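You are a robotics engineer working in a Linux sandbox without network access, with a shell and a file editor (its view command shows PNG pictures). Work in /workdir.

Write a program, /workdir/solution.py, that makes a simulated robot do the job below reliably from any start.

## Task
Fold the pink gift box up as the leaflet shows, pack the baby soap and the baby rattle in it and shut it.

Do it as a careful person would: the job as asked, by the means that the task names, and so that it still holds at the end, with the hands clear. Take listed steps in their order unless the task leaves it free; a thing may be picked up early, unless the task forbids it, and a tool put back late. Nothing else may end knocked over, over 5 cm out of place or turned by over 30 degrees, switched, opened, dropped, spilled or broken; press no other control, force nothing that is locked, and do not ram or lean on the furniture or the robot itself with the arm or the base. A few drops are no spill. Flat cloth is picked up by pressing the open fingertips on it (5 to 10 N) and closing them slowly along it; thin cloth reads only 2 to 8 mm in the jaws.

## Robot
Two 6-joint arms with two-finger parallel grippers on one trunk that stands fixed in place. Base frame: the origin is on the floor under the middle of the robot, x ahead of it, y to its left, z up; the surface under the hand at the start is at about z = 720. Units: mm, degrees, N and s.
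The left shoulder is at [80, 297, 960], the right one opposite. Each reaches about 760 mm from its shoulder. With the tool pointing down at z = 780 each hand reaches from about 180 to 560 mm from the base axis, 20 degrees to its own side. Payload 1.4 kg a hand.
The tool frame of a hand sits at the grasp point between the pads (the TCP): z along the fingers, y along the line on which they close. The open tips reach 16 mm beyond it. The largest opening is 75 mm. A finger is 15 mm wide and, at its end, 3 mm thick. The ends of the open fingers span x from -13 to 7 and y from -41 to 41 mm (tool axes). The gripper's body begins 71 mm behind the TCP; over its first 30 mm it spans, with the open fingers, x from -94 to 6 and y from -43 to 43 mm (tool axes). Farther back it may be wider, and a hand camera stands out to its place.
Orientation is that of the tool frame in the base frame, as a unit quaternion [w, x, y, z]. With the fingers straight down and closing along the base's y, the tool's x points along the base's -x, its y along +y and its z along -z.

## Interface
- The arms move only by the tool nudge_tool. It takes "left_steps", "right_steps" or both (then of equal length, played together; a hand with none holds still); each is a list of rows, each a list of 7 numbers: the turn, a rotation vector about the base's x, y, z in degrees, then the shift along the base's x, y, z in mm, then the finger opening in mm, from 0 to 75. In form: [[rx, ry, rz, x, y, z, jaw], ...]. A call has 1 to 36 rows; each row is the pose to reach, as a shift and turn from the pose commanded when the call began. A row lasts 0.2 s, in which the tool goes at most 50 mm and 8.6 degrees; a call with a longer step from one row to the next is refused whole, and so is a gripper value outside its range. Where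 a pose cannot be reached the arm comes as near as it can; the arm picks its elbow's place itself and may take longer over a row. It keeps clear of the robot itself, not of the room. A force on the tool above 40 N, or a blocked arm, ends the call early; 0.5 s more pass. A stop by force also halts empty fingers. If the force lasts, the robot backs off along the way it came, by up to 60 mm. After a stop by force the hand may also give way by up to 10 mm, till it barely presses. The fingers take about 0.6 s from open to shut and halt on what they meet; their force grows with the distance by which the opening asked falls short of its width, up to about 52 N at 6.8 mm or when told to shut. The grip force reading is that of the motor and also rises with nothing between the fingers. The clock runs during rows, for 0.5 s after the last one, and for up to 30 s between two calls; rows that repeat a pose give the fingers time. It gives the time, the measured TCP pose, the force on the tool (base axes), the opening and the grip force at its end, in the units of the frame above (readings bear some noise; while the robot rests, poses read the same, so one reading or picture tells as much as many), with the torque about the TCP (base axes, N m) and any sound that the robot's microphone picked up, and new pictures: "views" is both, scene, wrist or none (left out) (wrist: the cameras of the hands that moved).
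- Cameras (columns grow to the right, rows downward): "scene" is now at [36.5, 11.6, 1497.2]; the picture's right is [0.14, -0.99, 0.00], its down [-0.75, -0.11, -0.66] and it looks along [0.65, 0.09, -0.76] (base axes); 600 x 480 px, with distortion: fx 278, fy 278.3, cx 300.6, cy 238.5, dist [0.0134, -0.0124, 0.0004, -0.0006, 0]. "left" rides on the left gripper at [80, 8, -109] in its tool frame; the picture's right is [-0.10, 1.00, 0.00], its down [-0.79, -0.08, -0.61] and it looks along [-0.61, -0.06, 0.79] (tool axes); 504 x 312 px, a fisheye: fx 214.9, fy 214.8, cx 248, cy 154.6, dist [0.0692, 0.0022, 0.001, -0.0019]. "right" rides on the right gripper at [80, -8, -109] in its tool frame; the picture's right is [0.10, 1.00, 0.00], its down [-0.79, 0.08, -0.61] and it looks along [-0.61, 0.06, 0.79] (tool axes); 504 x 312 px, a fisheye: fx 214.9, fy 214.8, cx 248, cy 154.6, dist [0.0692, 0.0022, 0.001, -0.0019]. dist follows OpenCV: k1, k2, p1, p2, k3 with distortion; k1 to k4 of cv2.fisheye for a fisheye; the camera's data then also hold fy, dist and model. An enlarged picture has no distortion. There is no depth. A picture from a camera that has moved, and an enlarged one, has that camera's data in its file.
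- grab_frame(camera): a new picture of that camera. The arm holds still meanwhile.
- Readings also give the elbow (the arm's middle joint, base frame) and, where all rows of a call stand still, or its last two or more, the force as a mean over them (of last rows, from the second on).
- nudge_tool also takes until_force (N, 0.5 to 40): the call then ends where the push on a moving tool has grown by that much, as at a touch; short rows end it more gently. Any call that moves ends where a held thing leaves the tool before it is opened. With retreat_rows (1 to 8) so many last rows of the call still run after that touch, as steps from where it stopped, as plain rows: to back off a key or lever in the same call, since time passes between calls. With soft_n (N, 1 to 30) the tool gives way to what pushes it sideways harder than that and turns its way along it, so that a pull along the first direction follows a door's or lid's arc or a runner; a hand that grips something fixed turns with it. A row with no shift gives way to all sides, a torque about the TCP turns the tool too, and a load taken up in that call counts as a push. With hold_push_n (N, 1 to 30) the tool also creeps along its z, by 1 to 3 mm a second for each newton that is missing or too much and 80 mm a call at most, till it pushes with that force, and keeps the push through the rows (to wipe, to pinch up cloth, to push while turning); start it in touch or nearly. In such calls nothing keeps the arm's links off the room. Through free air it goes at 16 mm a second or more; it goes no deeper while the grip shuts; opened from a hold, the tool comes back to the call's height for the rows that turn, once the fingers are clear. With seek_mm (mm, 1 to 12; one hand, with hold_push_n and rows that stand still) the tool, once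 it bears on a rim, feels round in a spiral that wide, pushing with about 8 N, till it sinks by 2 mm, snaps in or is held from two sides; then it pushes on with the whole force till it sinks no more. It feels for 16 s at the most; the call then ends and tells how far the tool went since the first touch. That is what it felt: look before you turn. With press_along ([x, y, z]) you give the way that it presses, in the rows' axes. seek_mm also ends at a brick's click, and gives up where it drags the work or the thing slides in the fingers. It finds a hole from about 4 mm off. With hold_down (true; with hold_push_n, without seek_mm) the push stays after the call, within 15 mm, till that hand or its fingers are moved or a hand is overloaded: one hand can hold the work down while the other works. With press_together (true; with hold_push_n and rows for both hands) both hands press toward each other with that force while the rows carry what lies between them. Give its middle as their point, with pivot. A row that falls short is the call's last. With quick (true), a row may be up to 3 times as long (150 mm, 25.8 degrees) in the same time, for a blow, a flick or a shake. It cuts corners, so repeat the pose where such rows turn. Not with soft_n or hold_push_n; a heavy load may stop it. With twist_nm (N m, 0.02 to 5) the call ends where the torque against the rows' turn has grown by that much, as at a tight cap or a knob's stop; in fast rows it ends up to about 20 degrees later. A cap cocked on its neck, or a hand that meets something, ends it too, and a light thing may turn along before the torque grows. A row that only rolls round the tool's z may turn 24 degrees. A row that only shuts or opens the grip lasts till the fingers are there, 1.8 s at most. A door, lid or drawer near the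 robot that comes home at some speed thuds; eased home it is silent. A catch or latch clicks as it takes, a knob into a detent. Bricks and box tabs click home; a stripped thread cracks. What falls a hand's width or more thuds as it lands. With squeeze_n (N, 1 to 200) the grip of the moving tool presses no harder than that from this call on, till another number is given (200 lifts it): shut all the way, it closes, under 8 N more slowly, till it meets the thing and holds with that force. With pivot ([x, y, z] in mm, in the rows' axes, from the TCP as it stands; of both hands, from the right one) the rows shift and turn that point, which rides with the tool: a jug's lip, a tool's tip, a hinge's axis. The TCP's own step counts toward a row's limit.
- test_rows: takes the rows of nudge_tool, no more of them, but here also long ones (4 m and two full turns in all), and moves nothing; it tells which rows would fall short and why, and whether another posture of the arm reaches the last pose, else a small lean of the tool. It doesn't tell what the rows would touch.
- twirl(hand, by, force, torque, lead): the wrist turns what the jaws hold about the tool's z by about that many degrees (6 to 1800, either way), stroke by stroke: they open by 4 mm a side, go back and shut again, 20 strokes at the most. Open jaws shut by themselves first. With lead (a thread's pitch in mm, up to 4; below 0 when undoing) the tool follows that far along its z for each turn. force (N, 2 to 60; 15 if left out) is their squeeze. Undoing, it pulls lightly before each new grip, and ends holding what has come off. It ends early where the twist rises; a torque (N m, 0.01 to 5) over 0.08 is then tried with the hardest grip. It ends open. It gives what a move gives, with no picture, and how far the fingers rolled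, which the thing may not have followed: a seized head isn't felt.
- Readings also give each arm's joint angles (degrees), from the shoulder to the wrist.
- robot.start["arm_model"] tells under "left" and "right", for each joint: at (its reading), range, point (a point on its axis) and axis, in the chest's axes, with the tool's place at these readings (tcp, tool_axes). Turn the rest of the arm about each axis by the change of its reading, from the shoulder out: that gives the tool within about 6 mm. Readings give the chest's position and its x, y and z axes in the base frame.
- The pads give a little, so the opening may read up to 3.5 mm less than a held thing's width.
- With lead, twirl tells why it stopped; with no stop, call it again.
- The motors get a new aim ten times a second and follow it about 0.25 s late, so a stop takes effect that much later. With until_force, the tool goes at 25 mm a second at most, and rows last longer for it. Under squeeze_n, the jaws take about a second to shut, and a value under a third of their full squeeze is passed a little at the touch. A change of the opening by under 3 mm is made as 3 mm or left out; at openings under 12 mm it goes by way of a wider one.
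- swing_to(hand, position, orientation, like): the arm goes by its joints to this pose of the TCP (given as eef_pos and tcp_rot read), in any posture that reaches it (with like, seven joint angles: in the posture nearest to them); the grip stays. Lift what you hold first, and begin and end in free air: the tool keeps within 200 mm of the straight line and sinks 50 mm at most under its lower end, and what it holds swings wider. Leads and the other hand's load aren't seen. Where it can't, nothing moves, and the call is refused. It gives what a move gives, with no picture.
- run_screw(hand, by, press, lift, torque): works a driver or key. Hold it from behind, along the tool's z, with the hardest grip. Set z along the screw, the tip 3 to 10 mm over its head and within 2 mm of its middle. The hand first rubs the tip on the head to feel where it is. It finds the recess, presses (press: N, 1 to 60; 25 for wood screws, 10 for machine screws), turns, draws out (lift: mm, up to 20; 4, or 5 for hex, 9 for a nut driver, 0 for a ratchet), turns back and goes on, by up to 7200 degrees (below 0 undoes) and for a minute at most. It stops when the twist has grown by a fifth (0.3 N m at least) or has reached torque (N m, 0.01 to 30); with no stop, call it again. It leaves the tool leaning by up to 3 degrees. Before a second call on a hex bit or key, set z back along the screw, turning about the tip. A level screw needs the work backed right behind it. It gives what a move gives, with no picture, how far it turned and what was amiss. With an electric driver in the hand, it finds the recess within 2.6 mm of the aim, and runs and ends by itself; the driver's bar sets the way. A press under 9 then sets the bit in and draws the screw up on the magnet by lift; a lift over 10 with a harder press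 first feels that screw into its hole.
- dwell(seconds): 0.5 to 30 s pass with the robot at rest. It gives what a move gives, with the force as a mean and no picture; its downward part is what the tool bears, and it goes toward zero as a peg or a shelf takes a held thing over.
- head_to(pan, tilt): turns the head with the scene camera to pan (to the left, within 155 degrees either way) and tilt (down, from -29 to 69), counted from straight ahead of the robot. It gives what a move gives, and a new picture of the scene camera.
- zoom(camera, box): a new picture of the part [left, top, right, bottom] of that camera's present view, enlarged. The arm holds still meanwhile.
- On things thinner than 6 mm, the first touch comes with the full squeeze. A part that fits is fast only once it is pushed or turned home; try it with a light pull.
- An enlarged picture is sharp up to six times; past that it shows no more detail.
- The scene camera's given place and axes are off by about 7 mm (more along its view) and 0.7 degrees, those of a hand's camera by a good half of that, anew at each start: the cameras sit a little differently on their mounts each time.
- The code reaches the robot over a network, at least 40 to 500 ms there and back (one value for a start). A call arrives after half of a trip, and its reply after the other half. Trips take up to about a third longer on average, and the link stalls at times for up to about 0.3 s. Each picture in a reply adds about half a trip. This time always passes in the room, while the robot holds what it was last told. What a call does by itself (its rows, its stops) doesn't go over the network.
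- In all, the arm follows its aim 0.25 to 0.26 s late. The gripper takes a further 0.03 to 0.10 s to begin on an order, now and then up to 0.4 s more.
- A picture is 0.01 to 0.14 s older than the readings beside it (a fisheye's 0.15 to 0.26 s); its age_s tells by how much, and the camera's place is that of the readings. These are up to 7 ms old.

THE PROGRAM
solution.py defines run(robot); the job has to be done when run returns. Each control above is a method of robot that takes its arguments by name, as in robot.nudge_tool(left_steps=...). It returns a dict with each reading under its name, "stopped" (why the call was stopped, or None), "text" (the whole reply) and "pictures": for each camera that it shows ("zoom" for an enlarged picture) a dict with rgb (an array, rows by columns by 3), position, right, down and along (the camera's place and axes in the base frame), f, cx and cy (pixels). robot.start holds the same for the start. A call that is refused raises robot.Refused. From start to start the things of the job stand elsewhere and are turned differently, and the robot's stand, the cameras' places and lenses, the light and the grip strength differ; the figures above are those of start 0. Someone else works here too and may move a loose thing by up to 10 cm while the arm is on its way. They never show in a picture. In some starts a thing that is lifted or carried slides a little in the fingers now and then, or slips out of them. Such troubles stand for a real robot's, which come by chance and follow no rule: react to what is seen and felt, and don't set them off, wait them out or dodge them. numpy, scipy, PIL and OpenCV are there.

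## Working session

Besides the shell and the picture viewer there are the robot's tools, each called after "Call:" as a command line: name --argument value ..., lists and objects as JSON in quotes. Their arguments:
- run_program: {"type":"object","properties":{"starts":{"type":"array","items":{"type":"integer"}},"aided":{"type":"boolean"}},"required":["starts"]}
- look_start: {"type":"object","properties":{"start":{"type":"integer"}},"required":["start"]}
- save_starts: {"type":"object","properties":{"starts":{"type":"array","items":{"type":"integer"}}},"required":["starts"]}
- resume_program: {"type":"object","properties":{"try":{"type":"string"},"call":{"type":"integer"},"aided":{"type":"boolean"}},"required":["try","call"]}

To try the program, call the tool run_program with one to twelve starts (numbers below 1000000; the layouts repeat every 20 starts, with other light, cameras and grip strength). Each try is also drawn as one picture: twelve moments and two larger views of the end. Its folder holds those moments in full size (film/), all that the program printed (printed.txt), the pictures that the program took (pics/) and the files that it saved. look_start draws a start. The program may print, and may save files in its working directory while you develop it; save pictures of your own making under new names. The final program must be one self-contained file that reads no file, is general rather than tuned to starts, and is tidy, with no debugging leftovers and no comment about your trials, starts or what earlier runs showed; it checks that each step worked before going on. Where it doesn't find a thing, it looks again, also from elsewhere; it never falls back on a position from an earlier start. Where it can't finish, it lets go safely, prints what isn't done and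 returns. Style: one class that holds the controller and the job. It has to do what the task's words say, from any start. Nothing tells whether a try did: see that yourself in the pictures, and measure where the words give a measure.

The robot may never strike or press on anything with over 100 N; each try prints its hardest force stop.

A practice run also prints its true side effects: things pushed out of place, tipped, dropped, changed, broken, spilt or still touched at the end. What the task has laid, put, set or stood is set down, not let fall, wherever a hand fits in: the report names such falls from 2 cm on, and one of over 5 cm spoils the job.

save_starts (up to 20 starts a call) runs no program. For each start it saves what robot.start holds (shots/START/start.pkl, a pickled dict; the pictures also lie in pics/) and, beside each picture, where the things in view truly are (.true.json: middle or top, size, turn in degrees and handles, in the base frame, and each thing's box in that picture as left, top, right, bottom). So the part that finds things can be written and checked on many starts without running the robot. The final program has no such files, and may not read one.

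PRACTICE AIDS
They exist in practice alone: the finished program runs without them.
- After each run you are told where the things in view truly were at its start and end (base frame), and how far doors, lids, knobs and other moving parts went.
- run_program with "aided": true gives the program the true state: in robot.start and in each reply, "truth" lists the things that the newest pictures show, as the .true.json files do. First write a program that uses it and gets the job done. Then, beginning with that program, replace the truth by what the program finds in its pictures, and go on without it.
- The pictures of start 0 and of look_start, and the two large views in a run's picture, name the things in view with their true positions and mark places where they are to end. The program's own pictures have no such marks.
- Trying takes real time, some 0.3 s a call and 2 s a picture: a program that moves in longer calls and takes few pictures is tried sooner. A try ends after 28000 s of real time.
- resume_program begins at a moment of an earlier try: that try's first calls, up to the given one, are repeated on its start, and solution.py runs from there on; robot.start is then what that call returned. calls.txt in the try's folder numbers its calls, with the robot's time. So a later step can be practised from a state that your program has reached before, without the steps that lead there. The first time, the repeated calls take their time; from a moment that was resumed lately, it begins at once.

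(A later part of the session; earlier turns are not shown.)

```bash
cd /workdir; cat src/00_head.py src/10_motion.py
```

```text
"""Fold the pink gift box, pack the baby soap and the baby rattle in it, and shut it.

Units are mm, degrees and N. The box frame lies on the table under the middle of the box's base:
y points to the lid, x to the side called right, z up. A panel's angle is 0 flat and 90 folded up.
The arms are soft, so each pose comes with the force the hand is to exert there, and the joints are
told to lead by just what that force takes.
"""
from contextlib import suppress
from functools import cache
from itertools import product
from types import SimpleNamespace

import cv2
import numpy as np
from scipy.optimize import least_squares
from scipy.spatial import ConvexHull
from scipy.spatial.transform import Rotation

TABLE = 720.0
UP = np.array([0.0, 0.0, 1.0])
ZERO = np.zeros(3)
TIP = np.array([0.0, 0.0, 16.0])
DOWN = np.diag([-1.0, 1.0, -1.0])
OPEN = 75.0
TIP_GAP = 1.2
SPAN = OPEN + TIP_GAP
FINGERTIPS = np.array([[5.5, -39.5, 15.6], [5.5, 39.5, 15.6]])

# The arms, from the shoulder to the wrist.
JOINTS = [0, 1, 3, 4, 5, 6]
STIFFNESS = np.array([76, 76, 76, 9.2, 9.2, 9.2])       # N m / rad
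GEAR_GIVE = np.array([0.04, 0.04, 0.04, 0.53, 0.53, 0.53])  # degrees / N m, hidden from the readings
BACKLASH = np.array([0.15, 0.09, 0.01, 0.08, 0.05, 0.05])  # degrees, hidden likewise
FRICTION = np.array([0.27, 1.22, 0.85, 0.65, 0.67, 0.58])  # degrees by which a moving joint trails
MOST_LEAD = np.array([9, 9, 9, 23.5, 23.5, 23.5])       # beyond this an arm counts as blocked
SAG = np.array([0, 1.8, 1.8, 3.1, 3.8, 0]) / 1000       # degrees / mm of the hand's lever arm
LEAST_ELBOW = 22.0                                      # a straighter arm wavers
LEAN = np.array([0, -0.8, 0])                           # degrees by which a shoulder usually leans
PARKING = np.array([290.0, 420.0, 940.0])               # where the left hand waits; the right one opposite
TRUNK = 185.0                                           # nothing of a hand fits nearer than this

# The part of the table that the chest hides from the scene camera.
UNDER_CHEST = np.array([[0, -500, TABLE], [212, -500, TABLE], [212, 500, TABLE], [0, 500, TABLE]])

# Poses from which each hand looks at the flat blank: x, y to its own side, height, yaw, roll, pitch.
SURVEY = [(330, 110, 190, -20, 0, 0), (400, 150, 100, 0, 40, 0), (360, 130, 110, 10, 58, 10),
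          (390, 80, 110, -55, 20, 10), (340, 110, 120, -95, -25, 0), (370, 100, 100, -80, 25, 0),
          (440, 120, 90, -125, 0, 10), (330, 40, 90, -45, -15, 15), (340, 30, 100, 50, 15, 20),
          (420, 60, 130, 15, -10, 25), (350, 190, 90, -30, 0, 0)]

# Where both hands can do all the folds: the x, y and turn of the box frame.
WORKPLACE = np.array([375.0, 40.0, 180.0])

# Panels that one hand folds while it pins down their neighbour with one finger:
# a point on the crease, the way out from it, the panel's length, and which finger pins.
FOLDS = {'inner': ((0, -123.2), (0, -1), 54.5, -1), 'flap': ((0, 242.6), (0, 1), 43.6, 1),
         'right side': ((86.5, -45), (1, 0), 53.3, 1), 'left side': ((-86.5, -45), (-1, 0), 53.3, -1),
         'right wing': ((82, 195), (1, 0), 45.3, -1), 'left wing': ((-82, 195), (-1, 0), 45.3, 1)}

# The angles at which the panels of the front wall and of the lid may be once a hand has been at them.
ROLLED = {'front': (0, 92), 'top': (0, 96), 'inner': (0, 112)}
RAISED = {'back': (0, 92), 'lid': (-4, 96)}

# The blank.
CARD = 3.0
PINK = 22.0

# The things to pack. Each has a round mark on its top, and its frame lies under the mark's middle.
# rim: the height of its outline; grips: how far along y, how turned and how wide; seats: x, y and turn in the box.
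THINGS_TOP = 18.5
SOAP = dict(name='baby soap', mark=12.5, tint=lambda r, g, b: np.maximum(np.minimum(r, g) - b, 0),
            outline=[(25, -55.5), (25, 20.5)], rim=18.5, squeeze=7,
            grips=[(-17.5, 0, 50), (-17.5, 180, 50)], seats=[(-35, 17.5, 0), (-35, -17.5, 180)])
RATTLE = dict(name='baby rattle', mark=17, tint=lambda r, g, b: np.minimum(r - g, 0),
              outline=[(7, -80), (7, -25), (18, -18), (26, 0), (18, 18)], rim=9, squeeze=14,
              grips=[(-48, 0, 14), (-48, 180, 14)] + [(0, yaw, 52) for yaw in (0, 180, 35, -35, 145, -145)],
              seats=[(40, -20, 200), (40, 29, -20)])


def sind(angle):
    return np.sin(np.radians(angle))


def cosd(angle):
    return np.cos(np.radians(angle))


def norm(vector):
    return float(np.linalg.norm(vector))


def unit(vector):
    return np.asarray(vector, float) / norm(vector)


def capped(vector, most):
    return vector / max(1, norm(vector) / most)


def wrap(angle, period=360):
    return (angle + period / 2) % period - period / 2


def turn(x=0.0, y=0.0, z=0.0):
    """The rotation matrix of a rotation vector."""
    return cv2.Rodrigues(np.radians([float(x), float(y), float(z)]))[0]


def turn_of(matrix):
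    return np.degrees(Rotation.from_matrix(matrix).as_rotvec())


def squared_up(columns):
    left, _, right = np.linalg.svd(np.array(columns, float).T)
    return left @ right


def tool_axes(closing, pointing=-UP):
    closing, pointing = unit(closing), unit(pointing)
    return np.column_stack([np.cross(closing, pointing), closing, pointing])


# How a hand stands on the card in the box frame: upright, or leaning away from the other hand.
UPRIGHT = tool_axes([0, -1, 0])
LEANING = turn(x=28) @ UPRIGHT


def way(p, R, jaw, force=ZERO, at=TIP):
    """A pose of the tool, its opening, and the force it exerts at the tool point `at`."""
    return SimpleNamespace(p=np.array(p, float), R=R, jaw=jaw,
                           force=np.array(force, float), at=np.array(at, float))


def vary(old, shift=ZERO, **changes):
    return way(**{**vars(old), 'p': old.p + shift, **changes})


def backed(pose, distance):
    """The pose drawn back along the fingers."""
    return vary(pose, -distance * pose.R[:, 2])


def moved(pose, shift, yaw):
    R = turn(z=yaw)
    return vary(pose, p=R @ pose.p + shift, R=R @ pose.R, force=R @ pose.force)


def pitched(pose, angle):
    """The pose tipped about the line through the fingertips."""
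    R = pose.R @ turn(y=angle)
    return vary(pose, (pose.R - R) @ TIP, R=R)


def pressing(spot, force, R=UPRIGHT, jaw=4):
    """The fingertips bearing down on a spot of the flat card."""
    return way(np.r_[spot, CARD] - R @ TIP, R, jaw, -UP * force)


def straddle(name, inset, roll, width, lift=0.0, squeeze=0.0, pin=0.0, press=0.0):
    """One fingertip `inset` inside a crease, the other `width` farther out and raised by `roll`.

    `pin` and `press` are the forces with which the inner and the outer one bear down.
    """
    crease, outward, _, finger = FOLDS[name]
    outward = np.array([*outward, 0])
    across = outward * cosd(roll) + UP * sind(roll)
    inner = np.r_[crease, CARD + 3 * max(0, sind(roll)) + lift] - outward * inset
    R = tool_axes(-finger * across, across * across[2] - UP)
    at = TIP + [0, finger * width / 2 * (pin - press) / max(pin + press, 1e-6), 0]
    return way(inner + across * width / 2 - R @ TIP, R, width - TIP_GAP - squeeze, -UP * (pin + press), at)


def width_to_edge(name, inset, roll, angle):
    """The width at which the outer finger of a straddle meets the edge of a panel at this angle."""
    return inset * cosd(roll) + FOLDS[name][2] * cosd(angle - roll) + CARD / 2 * (sind(angle - roll) - sind(roll))


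def profile(tip, lean, width, force=(0, 0), squeeze=0.0, at=1, end=1):
    """A hand at the box's front (end 1) or back (-1) that leans outward, its lower fingertip at `tip`.

    `tip` and `force` are given as (inward, up). The force acts at the lower tip (at 1) or the upper (-1).
    """
    across = np.array([0, end * cosd(lean), sind(lean)])
    R = tool_axes(-end * across, [0, end * sind(lean), -cosd(lean)])
    return way([0, end * tip[0], tip[1]] + across * width / 2 - R @ TIP, R, width - TIP_GAP - squeeze,
               [0, end * force[0], force[1]], TIP + [0, end * at * width / 2, 0])


def astride_front(height, width, squeeze=0.0):
    return profile((-63.3 - width / 2, height), 0, width, squeeze=squeeze)


def heading(angle):
    return np.array([cosd(angle), sind(angle)])


def along_panels(*panels):
    """Follow panels, each as (angle, length), out from the front or back crease of the base.

    Gives the point reached, the direction of the last panel and its inward normal, as (inward, up).
    """
    point, total = np.array([-66.7, CARD / 2]), 0
    for angle, length in panels:
        total += angle
        point = point + length * heading(180 - total)
    return point, heading(180 - total), heading(90 - total)


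def hull(pose):
    """Points that enclose the fingers, body, camera and wrist of a hand."""
    side = pose.jaw / 2
    half = [(6, side + 3, 16), (-6, side + 3, 16), (6, side + 7, -12), (-33, side + 5, -17),
            (6, side + 21, -45), (-55, side + 12, -40), (-95, 20, -52), (6, 45, -71), (-95, 45, -71),
            (100, 22, -104), (100, 22, -132), (-74, 30, -160)]
    return pose.p + np.array(half + [(x, -y, z) for x, y, z in half]) @ pose.R.T


def clearance(pose, points):
    """How near the points come to the hand or to its camera."""
    outer = hull(pose)
    on_camera = (outer - pose.p) @ pose.R[:, 0] > 50
    faces = ConvexHull(outer[~on_camera]).equations
    return min((points @ faces[:, :3].T + faces[:, 3]).max(1).min(initial=np.inf),
               np.linalg.norm(points - pose.p - pose.R @ [85, 0, -118], axis=1).min(initial=np.inf) - 24)


def forward(hand, q):
    """The tool's pose, and a point on and the direction of each joint's axis."""
    R, shift, points, axes = np.eye(3), ZERO, [], []
    for point, axis, angle in zip(hand.points, hand.axes, q - hand.home):
        points.append(R @ point + shift)
        axes.append(R @ axis)
        R = R @ turn(*axis * angle)
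        shift = points[-1] - R @ point
    return R @ hand.tcp + shift, R @ hand.tool, np.array(points), np.array(axes)


def true_pose(hand, q, error=None):
    """Where the tool truly is at the readings q, by the joints' offsets and the shoulder's shift and lean."""
    offset, shift, lean = np.split(hand.error if error is None else error, [6, 9])
    p, R, points, axes = forward(hand, q)
    lever = (np.cross(p - R @ [44, 0, 90] - points, -UP) * axes).sum(1)
    p, R = forward(hand, q + offset + SAG * lever)[:2]
    lean = turn(*LEAN + lean)
    return lean @ (p - points[0]) + points[0] + shift, lean @ R


def inverse(hand, pose, q):
    """The readings, near q, at which the tool truly is at the pose; None if out of reach."""
    for _ in range(40):
        p, R = true_pose(hand, q)
        error = np.r_[pose.p - p, 200 * np.radians(turn_of(pose.R @ R.T))]
        if norm(error) < 0.1:
            break
        p, R, points, axes = forward(hand, q)
        J = np.r_[np.cross(axes, p - points).T, 200 * axes.T]
        step = np.degrees(np.linalg.solve(J.T @ J + 50 * np.eye(6), J.T @ error))
        q = np.clip(q + step / max(1, abs(step).max() / 25), *hand.limits)
    return q if norm(error) < 1 else None


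def mirrored(half):
    return half + [(-x, y) for x, y in half[::-1]]


def blank_panels():
    """Each panel's parent, a point on and the axis of its crease, its outline and its cut edges."""
    def panel(parent, pivot, axis, outline, cut):
        return SimpleNamespace(parent=parent, pivot=np.array([*pivot, CARD / 2]),
                               axis=np.array([*axis, 0.0]), outline=np.array(outline, float), cut=cut)

    def flipped(outline, sx, sy=1):
        return np.array(outline) * [sx, sy]

    side = [(86.5, -63.6), (139.8, -63.6), (139.8, 63.6), (86.5, 63.6)]
    ear = [(90, 63.4), (90, 122.4), (128, 122.4), (138, 103), (138, 63.4)]
    inner = [(83.3, -126.6), (80.6, -177.7), (65, -177.7), (63.5, -180.7), (31.5, -180.7), (30, -177.7)]
    wing = [(82.3, 125.7), (91.9, 127.4), (101.2, 133.3), (109.8, 143.3), (118.4, 156.5), (127.3, 174.5),
            (127.3, 217.4), (82.3, 235.2)]
    panels = {
        'base': panel(None, (0, 0), (0, 0), mirrored([(86.5, -66.7), (86.5, 66.7)]), []),
        'front': panel('base', (0, -66.7), (-1, 0),
                       mirrored([(86.6, -66.7), (88.2, -72), (88.2, -119.9)]), [1, 3]),
        'top': panel('front', (0, -119.9), (-1, 0), mirrored([(83.6, -119.9), (83.3, -126.6)]), []),
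        'inner': panel('top', (0, -126.6), (-1, 0), mirrored(inner), [0, 1, 3, 5, 7, 9, 10]),
        'back': panel('base', (0, 66.7), (1, 0), mirrored([(86.4, 66.7), (86.4, 119.8)]), [0, 2]),
        'lid': panel('back', (0, 119.8), (1, 0), mirrored([(82.3, 119.8), (82.3, 242.6)]), []),
        'flap': panel('lid', (0, 242.6), (1, 0), mirrored([(78, 242.6), (66.7, 286.2)]), [0, 1, 2]),
    }
    for hand, sx in (('right', 1), ('left', -1)):
        panels[f'{hand} side'] = panel('base', (86.5 * sx, 0), (0, -sx), flipped(side, sx), [1])
        panels[f'{hand} wing'] = panel('lid', (82 * sx, 0), (0, -sx), flipped(wing, sx), range(7))
        for end, sy in (('front', -1), ('back', 1)):
            panels[f'{hand} {end} ear'] = panel(f'{hand} side', (0, 63.4 * sy), (sy, 0),
                                                flipped(ear, sx, sy), range(4))
    return panels


def rim(outline):
    """Points along an outline: the number of the edge, place, direction and outward direction."""
    starts, ends, found = outline, np.roll(outline, -1, 0), []
    sense = np.sign(np.sum(starts[:, 0] * ends[:, 1] - starts[:, 1] * ends[:, 0]))
    for edge, (start, end) in enumerate(zip(starts, ends)):
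        along, count = unit(end - start), max(1, int(norm(end - start) / 4))
        found += [[edge, *(start + (end - start) * (k + 0.5) / count), *along, *(sense * along[::-1] * [1, -1])]
                  for k in range(count)]
    return np.array(found)


def blank_edges():
    """Points along the panels' edges: panel number, place, direction, outward direction, cut or crease.

    An ear's lower edge is left out, since it looks just like the edge of the wall beside it.
    """
    return np.array([[number, *(row[1:3] - 0.4 * row[5:]), *row[3:], row[0] in panel.cut]
                     for number, (name, panel) in enumerate(PANELS.items()) for row in rim(panel.outline)
                     if row[0] or 'ear' not in name])


def blank_masks():
    """Each panel drawn into a picture of the flat blank, one pixel a millimetre."""
    masks = np.zeros((len(PANELS), 600, 600), np.uint8)
    for mask, panel in zip(masks, PANELS.values()):
        cv2.fillPoly(mask, [np.round(panel.outline + 300).astype(np.int32)], 1)
    return masks.astype(bool)


def lineage(name):
    return [name] + lineage(PANELS[name].parent) if name else []


PANELS = blank_panels()
EDGES = blank_edges()
MASKS = blank_masks()
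MOVES = np.array([[crease in lineage(name) for crease in PANELS] for name in PANELS])


def panel_frames(place, angles):
    """For each panel R and t that take a point of the flat blank to R @ point + t in the base frame."""
    frames = {None: (turn(z=place[2]), np.array([*place[:2], TABLE]))}
< truncated lines 341-366 >
... at the points, infinite if they miss."""
    origins = np.einsum('ni,nij->nj', eye - frames[1], frames[0])[:, None]
    rays = (points - eye) @ frames[0]
    far = (CARD * (origins[..., 2] > CARD / 2) - origins[..., 2]) / (rays[..., 2] + 1e-9)
    cell = np.clip(origins + far[..., None] * rays + 300.5, 0, 599).astype(int)
    hit = MASKS[np.arange(len(PANELS))[:, None], cell[..., 1], cell[..., 0]] & (far > 0)
    return np.where(hit, far, np.inf).min(0)


def project(camera, points):
    x, y, z = np.moveaxis((points - camera.p) @ camera.R, -1, 0)
    lens = camera.lens
    if lens.get('model') == 'fisheye':
        radius = np.hypot(x, y) + 1e-9
        angle = np.arctan2(radius, z)
        scale = angle * np.polyval([*lens['dist'][::-1], 1], angle ** 2) / radius
    else:
        k1, k2 = lens.get('dist', [0, 0])[:2]
        z = np.maximum(z, 1)
        scale = np.polyval([k2, k1, 1], np.minimum((x ** 2 + y ** 2) / z ** 2, 3)) / z
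    return np.stack([lens['cx'] + lens['f'] * scale * x,
                     lens['cy'] + lens.get('fy', lens['f']) * scale * y], -1)


def tips_in_view(seat, tilt):
    """Where a camera at this place on the tool sees the open fingers' ends, at a focal length of 1."""
    rays = (FINGERTIPS - seat) @ tilt
    return rays[:, :2] / rays[:, 2:]


def sample(image, pixels, outside=0):
    """The image's values at an array of rows of pixel places."""
    return cv2.remap(image, pixels.astype(np.float32), None, cv2.INTER_LINEAR, borderValue=outside)


def table_grid(x_range, y_range, step, height=0.0):
    x, y = np.meshgrid(np.arange(*x_range, step), np.arange(*y_range, step), indexing='ij')
    return np.stack([x, y, np.full(x.shape, TABLE + height)], -1)


def pink_covered(camera, frames):
    """How many more pink pixels than others lie within the box's silhouette."""
    shape = np.zeros(camera.pink.shape, np.uint8)
    for points in corners(frames):
        cv2.fillPoly(shape, [np.round(4 * project(camera, points)).astype(np.int32)], 1, shift=2)
    covered = shape > 0
    return np.clip(camera.pink[covered] / PINK - 1, -1, 1) @ camera.clear[covered]


def visible_edges(camera, frames, wanted=slice(None)):
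    """Cut edges and outlines in view: their points, panel numbers, pixels and outward normals there."""
    edges = EDGES[wanted]
    number = edges[:, 0].astype(int)
    R, t = frames[0][number], frames[1][number]
    upper = np.einsum('ni,ni->n', camera.p - t, R[:, :, 2]) > CARD / 2
    points = np.einsum('nij,nj->ni', R, np.c_[edges[:, 1:3], CARD * upper]) + t
    along, out = (np.einsum('nij,nj->ni', R[:, :, :2], edges[:, k:k + 2]) for k in (3, 5))
    across = np.cross(along, points - camera.p)
    across *= (np.sign((across * out).sum(1)) / np.linalg.norm(across, axis=1))[:, None]
    pixels = project(camera, points)
    normals = (project(camera, points + along) - pixels)[:, ::-1] * [1, -1]
    normals /= np.linalg.norm(normals, axis=1)[:, None] + 1e-9
    normals *= np.sign(((project(camera, points + across) - pixels) * normals).sum(1))[:, None]
    seen = first_hit(frames, camera.p, points) > 1 - 4 / np.linalg.norm(points - camera.p, axis=1)
    seen &= (edges[:, 7] > 0) | np.isinf(first_hit(frames, camera.p, points + 2 * across))
    seen &= sample(camera.clear, pixels[None])[0] > 0.99
    return points[seen], number[seen], pixels[seen], normals[seen]


def edge_support(camera, frames, wanted):
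    """How many of the wanted edge points have pink inside and less of it outside, less those that don't."""
    _, _, pixels, normals = visible_edges(camera, frames, wanted)
    if not len(pixels):
        return 0.0
    pink = sample(camera.pink, pixels[:, None] + normals[:, None] * np.arange(-3, 3.1)[:, None])
    fall = (pink[:, :-3] - pink[:, 3:]).max(1)
    return float(np.sum(np.clip(fall / 20, 0, 1) * (pink.max(1) > 20) - 0.4))


def match_edges(camera, frames, reach):
    """Look across each edge, up to `reach` pixels, for the place where the pink ends."""
    points, number, pixels, normals = visible_edges(camera, frames)
    if not len(points):
        return points, number, pixels, normals, np.zeros(0, bool)
    steps = np.arange(-reach - 1.5, reach + 1.6, 0.5)
    probes = pixels[:, None] + normals[:, None] * steps[:, None]
    pink = sample(camera.pink, probes)
    fall = (pink[:, :-4] - pink[:, 4:]) * (sample(camera.clear, probes)[:, 2:-2] > 0.99)
    steps = steps[2:-2]
    best = np.clip((fall * (1 - 0.5 * (steps / (reach + 1)) ** 2)).argmax(1), 1, len(steps) - 2)
    before, peak, after = (fall[np.arange(len(best)), best + k] for k in (-1, 0, 1))
    shift = steps[best] + np.clip((before - after) / np.minimum(before - 2 * peak + after, -1e-6), -2, 2) / 4
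    return points, number, pixels + normals * shift[:, None], normals, (peak > 10) & (before * after > 0)


class GiftBoxJob:
    """The controller of both arms, what it knows of the table, and the steps of the job."""

    def __init__(self, robot):
        self.robot = robot
        self.reply = robot.start
        self.left, self.right = self.hands = self.new_hand('left', 1), self.new_hand('right', -1)
        self.head_turn, self.head_shift = np.eye(3), ZERO
        self.place = None
        self.angles = dict.fromkeys(PANELS, 0.0)
        self.unsure = {}
        self.things = [SimpleNamespace(**{**thing, 'outline': rim(np.array(mirrored(thing['outline']), float))},
                                       hand=hand, place=None) for thing, hand in zip((SOAP, RATTLE), self.hands)]
        self.heard = ''

    # Moving the arms

    def new_hand(self, name, side):
        model, chest = self.robot.start['arm_model'][name], np.array([0, 0, 960.0])
        home, limits, points, axes = (np.array(model[key], float)[JOINTS]
                                      for key in ('at', 'range', 'point', 'axis'))
        hand = SimpleNamespace(
            name=name, side=side, home=home, limits=limits.T + [[1], [-1]], points=points + chest,
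            axes=axes / np.linalg.norm(axes, axis=1)[:, None], tcp=model['tcp'] + chest,
            tool=squared_up(model['tool_axes']), error=np.zeros(12), lag=np.zeros(6),
            q=home, sent=home, aim=(home, OPEN), adrift=True, loaded=False, views=[], glimpses=[], tips=None)
        hand.limits[0, 2] = LEAST_ELBOW
        p, R = forward(hand, home)[:2]
        picture = self.robot.start['pictures'][name]
        hand.mount = hand.given_mount = (
            R.T @ (picture['position'] - p),
            R.T @ squared_up([picture[key] for key in ('right', 'down', 'along')]))
        hand.way = way(*true_pose(hand, home), OPEN)
        return hand

    def readings(self, hand):
        return np.array(self.reply[hand.name + '_joint angles'])[JOINTS]

    def opening(self, hand):
        return self.reply[hand.name + '_opening']

    def felt_joints(self, hand):
        """The readings, less what the gears give under load."""
        q = self.readings(hand)
        lead = hand.sent - q
        torque = np.radians(lead - np.clip(lead, -FRICTION, FRICTION)) * STIFFNESS
        return q - GEAR_GIVE * torque - BACKLASH * np.clip(lead / FRICTION, -1, 1)

    def felt_pose(self, hand):
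        return true_pose(hand, self.felt_joints(hand))

    @staticmethod
    def joints_for(hand, pose, q):
        """The readings for a pose; at the end of a joint's range the hand tips about its fingertips."""
        for pitch in sorted(range(-21, 22, 3), key=abs):
            found = inverse(hand, pitched(pose, pitch), q)
            if found is not None:
                return found
        raise RuntimeError(f'the {hand.name} hand cannot reach {np.round(pose.p)}')

    def line(self, hand, poses, speed=6, turning=4):
        """Straight stretches through the poses, at so many mm and degrees a row."""
        q, start, path = hand.q, hand.way, []
        for end in poses:
            change = turn_of(end.R @ start.R.T)
            count = int(np.ceil(max(1, norm(end.p - start.p) / speed, norm(change) / turning,
                                    norm(end.force - start.force) / 4, abs(end.jaw - start.jaw) / 20)))
            for k in np.arange(1, count + 1) / count:
                blend = {key: value + (vars(end)[key] - value) * k for key, value in vars(start).items()}
                pose = way(**{**blend, 'R': turn(*change * k) @ start.R})
                q = self.joints_for(hand, pose, q)
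                path.append((q, pose))
            start = end
        return path

    @staticmethod
    def command(hand, q, pose):
        """What to tell the joints so that they get to q against their friction and exert the force."""
        p, R, points, axes = forward(hand, q)
        lead = np.degrees(np.cross(axes, p + R @ pose.at - points) @ pose.force / 1000 / STIFFNESS)
        hand.lag = np.clip(hand.lag + 12 * (q - hand.q), -FRICTION, FRICTION)
        hand.q, hand.way = q, pose
        hand.aim = q + hand.lag * (1 + BACKLASH / FRICTION) + lead / max(1, abs(lead / MOST_LEAD).max()), pose.jaw
        return hand.aim

    def short_rows(self, aims):
        """The aims, with more put between them wherever a row would be too long."""
        hands = [hand for hand in self.hands if hand.name in aims[0]]
        last, rows = {hand.name: hand.sent for hand in hands}, []
        for aim in aims:
            count = 1
            for hand in hands:
                start, end = forward(hand, last[hand.name]), forward(hand, aim[hand.name][0])
                count = max(count, norm(end[0] - start[0]) / 45, norm(turn_of(end[1] @ start[1].T)) / 7.8)
            count = int(np.ceil(count))
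            rows += [{name: (last[name] + (q - last[name]) * k / count, jaw)
                      for name, (q, jaw) in aim.items()} for k in range(1, count + 1)]
            last = {name: q for name, (q, _) in aim.items()}
        return rows

    def send(self, rows, options):
        steps = {}
        for hand in self.hands:
            if hand.name in rows[0]:
                p0, R0 = forward(hand, hand.sent)[:2]
                steps[hand.name + '_steps'] = listed = []
                for hand.sent, jaw in (row[hand.name] for row in rows):
                    p, R = forward(hand, hand.sent)[:2]
                    listed.append(np.r_[turn_of(R @ R0.T), p - p0, np.clip(jaw, 0, OPEN)].tolist())
        self.reply = self.robot.nudge_tool(**steps, **options)
        self.heard += str(self.reply.get('heard') or '')

    def play(self, *paths, **options):
        """Run paths, each given as (hand, path), side by side; go on after a harmless stop."""
        aims = {hand.name: [self.command(hand, *step) for step in path] for hand, path in paths}
        todo = [{name: steps[min(k, len(steps) - 1)] for name, steps in aims.items()}
                for k in range(max(map(len, aims.values())))]
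        stops = 0
        while todo:
            rows = self.short_rows(todo)
            self.send(rows[:36], options)
            todo, stopped = rows[36:], self.reply['stopped']
            if not stopped and 'out of reach' not in self.reply['text']:
                continue
            for hand in self.hands:
                hand.sent, hand.adrift = self.readings(hand), True
            stops += 1
            harmless = any(cause in (stopped or '') for cause in ('held thing', 'blocked'))
            if stops > 3 or not harmless or any(hand.loaded for hand in self.hands):
                raise RuntimeError(stopped or 'a hand fell short of its way')
            row = int(stopped.split('row ')[1].split()[0])
            if stops > 1 and row == len(rows) and 'blocked' in stopped:
                return
            todo = [{**{hand.name: hand.aim for hand in self.hands}, **aim} for aim in rows[row - 1:]]
        for hand, _ in paths:
            if not hand.way.force.any() and norm(self.shortfall(hand)) > 30:
                hand.sent, hand.adrift = self.readings(hand), True

    def go(self, hand, poses, speed=6, turning=4, **options):
        self.play((hand, self.line(hand, poses, speed, turning)), **options)

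    def set_jaw(self, hand, jaw, rows=2, **options):
        """Open or shut the fingers of a hand that stands still."""
        self.go(hand, [vary(hand.way, jaw=jaw)] * rows, **options)

    def placed(self, pose, place=None):
        """A pose of the box frame, or of another frame on the table, in the base frame."""
        x, y, yaw = self.place if place is None else place
        return moved(pose, (x, y, TABLE), yaw)

    def work(self, hand, poses, speed=6, turning=4, **options):
        """Go through poses of the box frame."""
        self.go(hand, [self.placed(pose) for pose in poses], speed, turning, **options)

    def together(self, left_poses, right_poses, speed=6, turning=4):
        """Both hands go through poses of the box frame at once."""
        self.play(*[(hand, self.line(hand, map(self.placed, poses), speed, turning))
                    for hand, poses in zip(self.hands, (left_poses, right_poses))])

    def fingertip(self, hand, finger):
        """Where the tip of the finger on the tool's plus or minus y side is in the box frame."""
        p, R = self.felt_pose(hand)
        tip = p + R @ (TIP + [0, finger * (self.opening(hand) + TIP_GAP) / 2, 0])
        return (tip - [*self.place[:2], TABLE]) @ turn(z=self.place[2])

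    def shortfall(self, hand):
        """How far the fingertips have stayed behind where they are to be."""
        p, R = self.felt_pose(hand)
        return hand.way.p - p + (hand.way.R - R) @ TIP

    @staticmethod
    def can_reach(hand, poses, obstacles):
        return all(hull(pose)[:, 0].min() > TRUNK and inverse(hand, pose, hand.home) is not None
                   and clearance(pose, obstacles) > 3 for pose in poses)

    def wait(self, seconds):
        self.reply = self.robot.dwell(seconds=seconds)
        self.heard += str(self.reply.get('heard') or '')

    def swing(self, hand, pose):
        """Go by the joints through free air; after a stop, first pin down the commanded pose anew."""
        if hand.adrift:
            p, R = forward(hand, hand.sent)[:2]
            self.reply = self.robot.swing_to(
                hand=hand.name, position=p.tolist(), like=np.insert(hand.sent, 2, 0).tolist(),
                orientation=np.roll(Rotation.from_matrix(R).as_quat(), 1).tolist())
            hand.adrift = False
        q = self.joints_for(hand, pose, hand.home)
        count = int(np.ceil(max(1, abs(q - hand.q).max() / 5)))
        floor, path = min(hull(end)[:, 2].min() for end in (hand.way, pose)), []
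        for step in np.linspace(hand.q, q, count + 1)[1:]:
            between = way(*true_pose(hand, step), pose.jaw)
            sunk = floor - hull(between)[:, 2].min()
            raised = inverse(hand, vary(between, UP * sunk), step) if sunk > 1 else None
            path.append((step if raised is None else raised, pose))
        self.play((hand, path))

    def park(self, hand):
        self.swing(hand, way(PARKING * [1, hand.side, 1], DOWN, OPEN))
```

```bash
cd /workdir; cat src/20_sight.py
```

```text
    # Seeing the box

    def camera(self, hand=None, window=None):
        """A new picture of a hand's camera or else the scene camera, with its calibrated place."""
        name = hand.name if hand else 'scene'
        if window is None:
            picture = self.robot.grab_frame(camera=name)['pictures'][name]
        else:
            picture = self.robot.zoom(camera=name, box=[int(v) for v in window])['pictures']['zoom']
        if hand:
            p, R = self.felt_pose(hand)
            p, R = p + R @ hand.mount[0], R @ hand.mount[1]
        else:
            p = picture['position'] + self.head_shift
            R = self.head_turn @ squared_up([picture[key] for key in ('right', 'down', 'along')])
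        return self.developed(picture, p, R, hand)

    @staticmethod
    def developed(picture, p, R, hand):
        """A camera with its picture's pinkness and the part that the robot itself does not hide."""
        rgb = cv2.GaussianBlur(picture['rgb'].astype(np.float32), (0, 0), 0.8)
        pink, bright = rgb @ np.float32([1, -2, 1]), rgb.max(2)
        black = (bright < 0.37 * np.percentile(bright, 85)) & (pink < 12)
        black = cv2.morphologyEx(black.astype(np.uint8), cv2.MORPH_OPEN, np.ones((6, 6), np.uint8))
        clear = 1 - cv2.dilate(black, np.ones((7, 7), np.uint8), borderValue=1).astype(np.float32)
        camera = SimpleNamespace(p=p, R=R, lens=picture, rgb=rgb, pink=pink, clear=clear, hand=hand)
        if not hand:
            cv2.fillPoly(clear, [np.round(project(camera, UNDER_CHEST)).astype(np.int32)], 0)
        return camera

    def close_up(self, points, margin=8):
        """An enlarged scene picture that holds the points."""
        pixels = project(self.overview, np.reshape(points, (-1, 3)))
        middle, half = (pixels.max(0) + pixels.min(0)) / 2, np.ptp(pixels, axis=0) / 2 + margin
        size = np.array(self.overview.pink.shape[::-1])
        half = size * np.clip(max(half / size), 1 / 12, 1 / 2)
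        middle = np.clip(middle, half, size - half)
        return self.camera(window=np.r_[middle - half, middle + half])

    def find_box(self, camera):
        """Search the table for the box's outline; gives its x, y and turn."""
        step, reach = 4.0, 320
        grid = table_grid((150 - reach, 700 + reach), (-400 - reach, 400 + reach), step, CARD)
        pixels = project(camera, grid)
        pink = sample(np.clip(camera.pink / PINK - 1, -1, 1) * camera.clear, pixels)
        pink *= (grid - camera.p) @ camera.R[:, 2] > 0
        guess = self.place if self.place is not None else [400, 0]
        best = -np.inf, None
        for yaw in range(0, 360, 3):
            shape = np.zeros((int(2 * reach / step),) * 2, np.uint8)
            for points in corners(panel_frames([*guess[:2], yaw], self.angles)):
                rays = points - camera.p
                shadow = camera.p + rays * (TABLE + CARD - camera.p[2]) / rays[:, 2:]
                cells = (shadow[:, :2] - guess[:2] + reach) / step
                cv2.fillPoly(shape, [np.round(cells[:, ::-1]).astype(np.int32)], 1)
            template = 2 * shape.astype(np.float32) - cv2.dilate(shape, np.ones((13, 13), np.uint8))
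            score = cv2.matchTemplate(pink, template, cv2.TM_CCORR) / abs(template).sum()
            score -= 0 if self.place is None else abs(wrap(yaw - self.place[2])) / 1000
            cell = np.unravel_index(score.argmax(), score.shape)
            if score[cell] > best[0]:
                best = score[cell], np.r_[grid[cell][:2] + reach, yaw]
        return best[1]

    def fit(self, cameras, reaches, slack, loose=(), camera_slack=None):
        """Fit the box's place, its angles and the cameras' places to the cut edges in the pictures.

        `slack` is how far the box may be from where it is thought to be, `loose` the same for
        panels' angles, `camera_slack` for the cameras (mm, degrees). Gives the share of the
        edges in view that were found, and the information on all unknowns.
        """
        loose = dict(loose)
        spread = [slack, slack, slack / 2] + [loose.get(name, 0.01) for name in PANELS]
        for camera in cameras:
            spread += list(np.repeat(camera_slack or ((1.5, 0.4) if camera.hand else (0.01, 0.001)), 3))
        prior, moved, first = 1 / np.square(spread), np.zeros(len(spread)), 3 + len(PANELS)
        for reach in reaches:
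            frames = panel_frames(self.place, self.angles)
            blocks, misses, looked = [], [], 0
            for k, camera in enumerate(cameras):
                points, number, pixels, normals, found = match_edges(camera, frames, reach)
                points, number, pixels, normals = (v[found] for v in (points, number, pixels, normals))
                miss, *shifted = (((project(camera, points + shift) - pixels) * normals).sum(1)
                                  for shift in np.r_[[ZERO], np.eye(3) * 0.01])
                slope = (np.array(shifted) - miss).T / 0.01
                block = np.zeros((len(miss), len(spread)))
                block[:, :2] = slope[:, :2]
                block[:, 2] = np.radians(np.cross(points - frames[1][0], slope)[:, 2])
                for j, (panel, R, t) in enumerate(zip(PANELS.values(), *frames)):
                    moment = np.cross(points - R @ panel.pivot - t, slope) @ R @ panel.axis
                    block[:, 3 + j] = np.radians(moment) * MOVES[number, j]
                block[:, first + 6 * k:][:, :6] = -np.c_[slope, np.radians(np.cross(points - camera.p, slope))]
                blocks.append(block)
                misses.append(miss)
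                looked += len(found)
            J, miss, scale, step = np.vstack(blocks), np.concatenate(misses), max(0.6, reach / 4), 0 * moved
            for _ in range(5):
                weight = 0.25 / (scale ** 2 + (miss + J @ step) ** 2)
                information = J.T @ (J * weight[:, None]) + np.diag(prior)
                step = -np.linalg.solve(information, J.T @ (weight * miss) + prior * moved)
            moved += step
            self.place = self.place + step[:3]
            self.angles = {name: angle + change for (name, angle), change in zip(self.angles.items(), step[3:])}
            for camera, change in zip(cameras, step[first:].reshape(-1, 6)):
                camera.p, camera.R = camera.p + change[:3], turn(*change[3:]) @ camera.R
        return np.sum(abs(miss + J @ step) < 1) / max(looked, 20), information

    def scan(self, cameras, unsure):
        """Try each unsure panel at all angles in its range, and keep the one that the pictures bear out."""
        for name, (low, high) in unsure.items():
            later = [k for k, other in enumerate(PANELS) if other in unsure and name in lineage(other)[1:]]
            own = MOVES[:, list(PANELS).index(name)] & ~MOVES[:, later].any(1)
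            wanted = own[EDGES[:, 0].astype(int)]

            def support(angle):
                frames = panel_frames(self.place, {**self.angles, name: angle})
                return sum(edge_support(camera, frames, wanted) for camera in cameras)

            self.angles[name] = max(np.arange(low, high + 1, 2.0), key=support)

    def rough_angles(self):
        """The unsure angles' ranges, narrowed by the box's silhouette if a whole chain of panels is unsure."""
        chain = [name for name in ('front', 'top', 'back', 'lid') if name in self.unsure][-2:]
        if len(chain) < 2:
            return self.unsure
        view, ranges = self.camera(), dict(self.unsure)

        def covered(angles):
            return pink_covered(view, panel_frames(self.place, {**self.angles, **dict(zip(chain, angles))}))

        for name, angle in zip(chain, max(product(*(np.linspace(*ranges[name], 24) for name in chain)), key=covered)):
            self.angles[name], ranges[name] = angle, np.clip([angle - 8, angle + 8], *ranges[name])
        return ranges

    def track(self, cameras, unsure, slack):
        """Bring the box's place and its unsure angles up to date; tells whether the pictures agree."""
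        loose = {name: 3 for name, angle in self.angles.items() if abs(angle) > 1 or name in unsure}
        known = {name: angle for name, angle in self.angles.items() if name not in unsure}
        self.fit(cameras, (3 * slack, 2 * slack, 6, 4), slack, {**loose, **dict.fromkeys(unsure, 40)})
        self.angles.update(known)
        self.scan(cameras, unsure)
        share, _ = self.fit(cameras, (5, 3, 2, 2), slack, loose)
        self.angles.update(known)
        return share > 0.4

    def box_close_up(self, margin=8):
        return self.close_up(np.vstack(corners(panel_frames(self.place, self.angles))), margin)

    def look(self, hand=None, slack=4):
        """Measure the box anew, with the panels for which `self.unsure` gives a range of angles."""
        self.wait(0.5)
        if not hand and self.angles['back'] > 5:
            self.unsure = {**self.unsure, **RAISED}
        place, angles = self.place, self.angles
        midway = {name: np.mean(limits) for name, limits in self.unsure.items()}
        for searches, guess in ((0, {}), (2, {}), (2, midway)):
            self.angles = {**angles, **guess}
            for _ in range(searches):
                self.place = self.find_box(self.camera())
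                self.rough_angles()
            unsure = self.unsure if hand else self.rough_angles()
            cameras = [self.box_close_up(8 + 6 * searches)] + ([self.camera(hand)] if hand and not searches else [])
            if self.track(cameras, unsure, slack + 2 * searches):
                self.unsure = {}
                return
            self.place, self.angles = place, angles
        raise RuntimeError('the box is not to be seen as it should be')

    # Calibrating the cameras and the arms on the flat blank

    def calibrate_scene(self):
        for hand in self.hands:
            self.park(hand)
        self.head_turn, self.head_shift = np.eye(3), ZERO
        for pan, tilt in ((0, 62), (15, 55), (-15, 55)):
            self.reply = self.robot.head_to(pan=pan, tilt=tilt)
            self.wait(0.5)
            self.overview, self.place = self.camera(), None
            self.place = self.find_box(self.overview)
            camera = self.box_close_up(12)
            p, R = camera.p, camera.R
            if self.fit([camera], (18, 10, 6, 4, 2, 2), 20, camera_slack=(6, 0.6))[0] > 0.5:
                self.head_turn, self.head_shift = camera.R @ R.T, camera.p - p
                return
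        raise RuntimeError('the flat box is not to be seen')

    def survey(self, hand):
        """Note where the hand's camera truly is at these readings, by what it sees of the blank."""
        camera, place = self.camera(hand), self.place
        if not hand.views:
            seen = self.find_box(camera)
            about = turn(z=place[2] - seen[2])
            camera.p, camera.R = about @ (camera.p - [*seen[:2], 0]) + [*place[:2], 0], about @ camera.R
        share, information = self.fit([camera], (20, 14, 10, 6, 4, 3, 2, 2), 0.01, camera_slack=(20, 4))
        if share > 0.5:
            spread = np.linalg.inv(information)[-6:, -6:] + np.diag([0.5] * 3 + [0.02] * 3)
            hand.views.append(SimpleNamespace(q=self.felt_joints(hand), p=camera.p, R=camera.R,
                                              weight=np.linalg.cholesky(np.linalg.inv(spread)).T))
            if len(hand.views) < 3:
                self.calibrate_hands()

    def sight_fingertips(self, hand):
        """Note where the hand's camera sees the ends of its own open fingers, which stay dark in all pictures."""
        picture = self.robot.zoom(camera=hand.name, box=[168, 100, 328, 200])['pictures']['zoom']
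        bright = cv2.GaussianBlur(picture['rgb'].max(2).astype(np.float32), (0, 0), 0.8)
        hand.glimpses.append(np.minimum(bright / np.percentile(bright, 70), 1))
        bright, middle, ends = np.max(hand.glimpses, 0), np.array([picture['cx'], picture['cy']]), []
        for expected in tips_in_view(*hand.given_mount):
            (left, top), (right, bottom) = (np.maximum(middle + picture['f'] * (expected + reach), 0).astype(int)
                                            for reach in (-0.11, 0.12))
            window = bright[top:bottom, left:right]
            dark = (window < np.percentile(window, (1, 70)).mean()).astype(np.uint8)
            dark = cv2.morphologyEx(dark, cv2.MORPH_OPEN, np.ones((3, 3)))
            _, labels, sizes, _ = cv2.connectedComponentsWithStats(dark)
            rows, columns = np.nonzero(labels == np.r_[0, sizes[1:, cv2.CC_STAT_AREA]].argmax())
            if rows.min() > 0:
                ends.append([left + columns[rows <= rows.min() + 4].mean(), top + rows.min()])
        hand.tips = (np.array(ends) - middle) / picture['f'] if len(ends) == 2 else None

    def calibrate_hands(self):
        """Solve for the arms' errors, the cameras' mounts and the scene camera's error on the table."""
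        middle = np.array([*self.place[:2], 0])
        spread = [0.6] * 3 + [2.5] * 3 + [15] * 3 + [0.3, 0.5, 0.3] + [4] * 3 + [0.4] * 3

        def mount(hand, change):
            return hand.given_mount[0] + change[:3], hand.given_mount[1] @ turn(*change[3:])

        @cache
        def hand_misfit(number, own, scene):
            hand, own = self.hands[number], np.array(own)
            about, shift = turn(z=scene[2]), np.r_[scene[:2], 0]
            seat, tilt = mount(hand, own[12:])
            q = np.mean([view.q for view in hand.views] or [hand.home], 0)
            misses = [own / spread, (true_pose(hand, q, own[:12])[0] - forward(hand, q)[0]) / 5]
            if hand.tips is not None:
                misses.append((tips_in_view(seat, tilt) - hand.tips).ravel() / 0.002)
            for view in hand.views:
                p, R = true_pose(hand, view.q, own[:12])
                misses.append(view.weight @ np.r_[p + R @ seat - about @ (view.p - middle) - middle - shift,
                                                  turn_of(R @ tilt @ (about @ view.R).T)])
            return np.concatenate(misses)

        def misfit(unknowns):
            return np.concatenate([unknowns[36:] / [12, 12, 0.7]] + [
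                hand_misfit(k, tuple(unknowns[18 * k:][:18]), tuple(unknowns[36:])) for k in (0, 1)])

        unknowns = least_squares(misfit, np.zeros(39), loss='soft_l1', f_scale=2, ftol=1e-3,
                                 x_scale=spread * 2 + [12, 12, 0.7]).x
        about, shift = turn(z=unknowns[38]), np.r_[unknowns[36:38], 0]
        for hand, own in zip(self.hands, unknowns[:36].reshape(2, 18)):
            hand.error, hand.mount = own[:12], mount(hand, own[12:])
            hand.way = way(*true_pose(hand, hand.q), hand.way.jaw)
            for view in hand.views:
                view.p, view.R = about @ (view.p - middle) + middle + shift, about @ view.R
        eye = self.overview.lens['position']
        self.head_shift = about @ (eye + self.head_shift - middle) + middle + shift - eye
        self.head_turn = about @ self.head_turn
        self.place = self.place + unknowns[36:]

    def calibrate(self, views):
        for hand in self.hands:
            for x, y, z, yaw, roll, pitch in SURVEY[:views]:
                R = turn(z=yaw * hand.side) @ DOWN @ turn(y=-pitch) @ turn(x=roll * hand.side)
                self.swing(hand, way([x, y * hand.side, TABLE + z], R, OPEN))
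                self.wait(0.5)
                if len(hand.glimpses) < 5:
                    self.sight_fingertips(hand)
                self.survey(hand)
            self.park(hand)
        self.calibrate_hands()
        for hand in self.hands:
            if len(hand.views) < 3 or norm(hand.mount[0] - hand.given_mount[0]) > 18:
                raise RuntimeError(f'the pictures of the {hand.name} hand do not agree')
```

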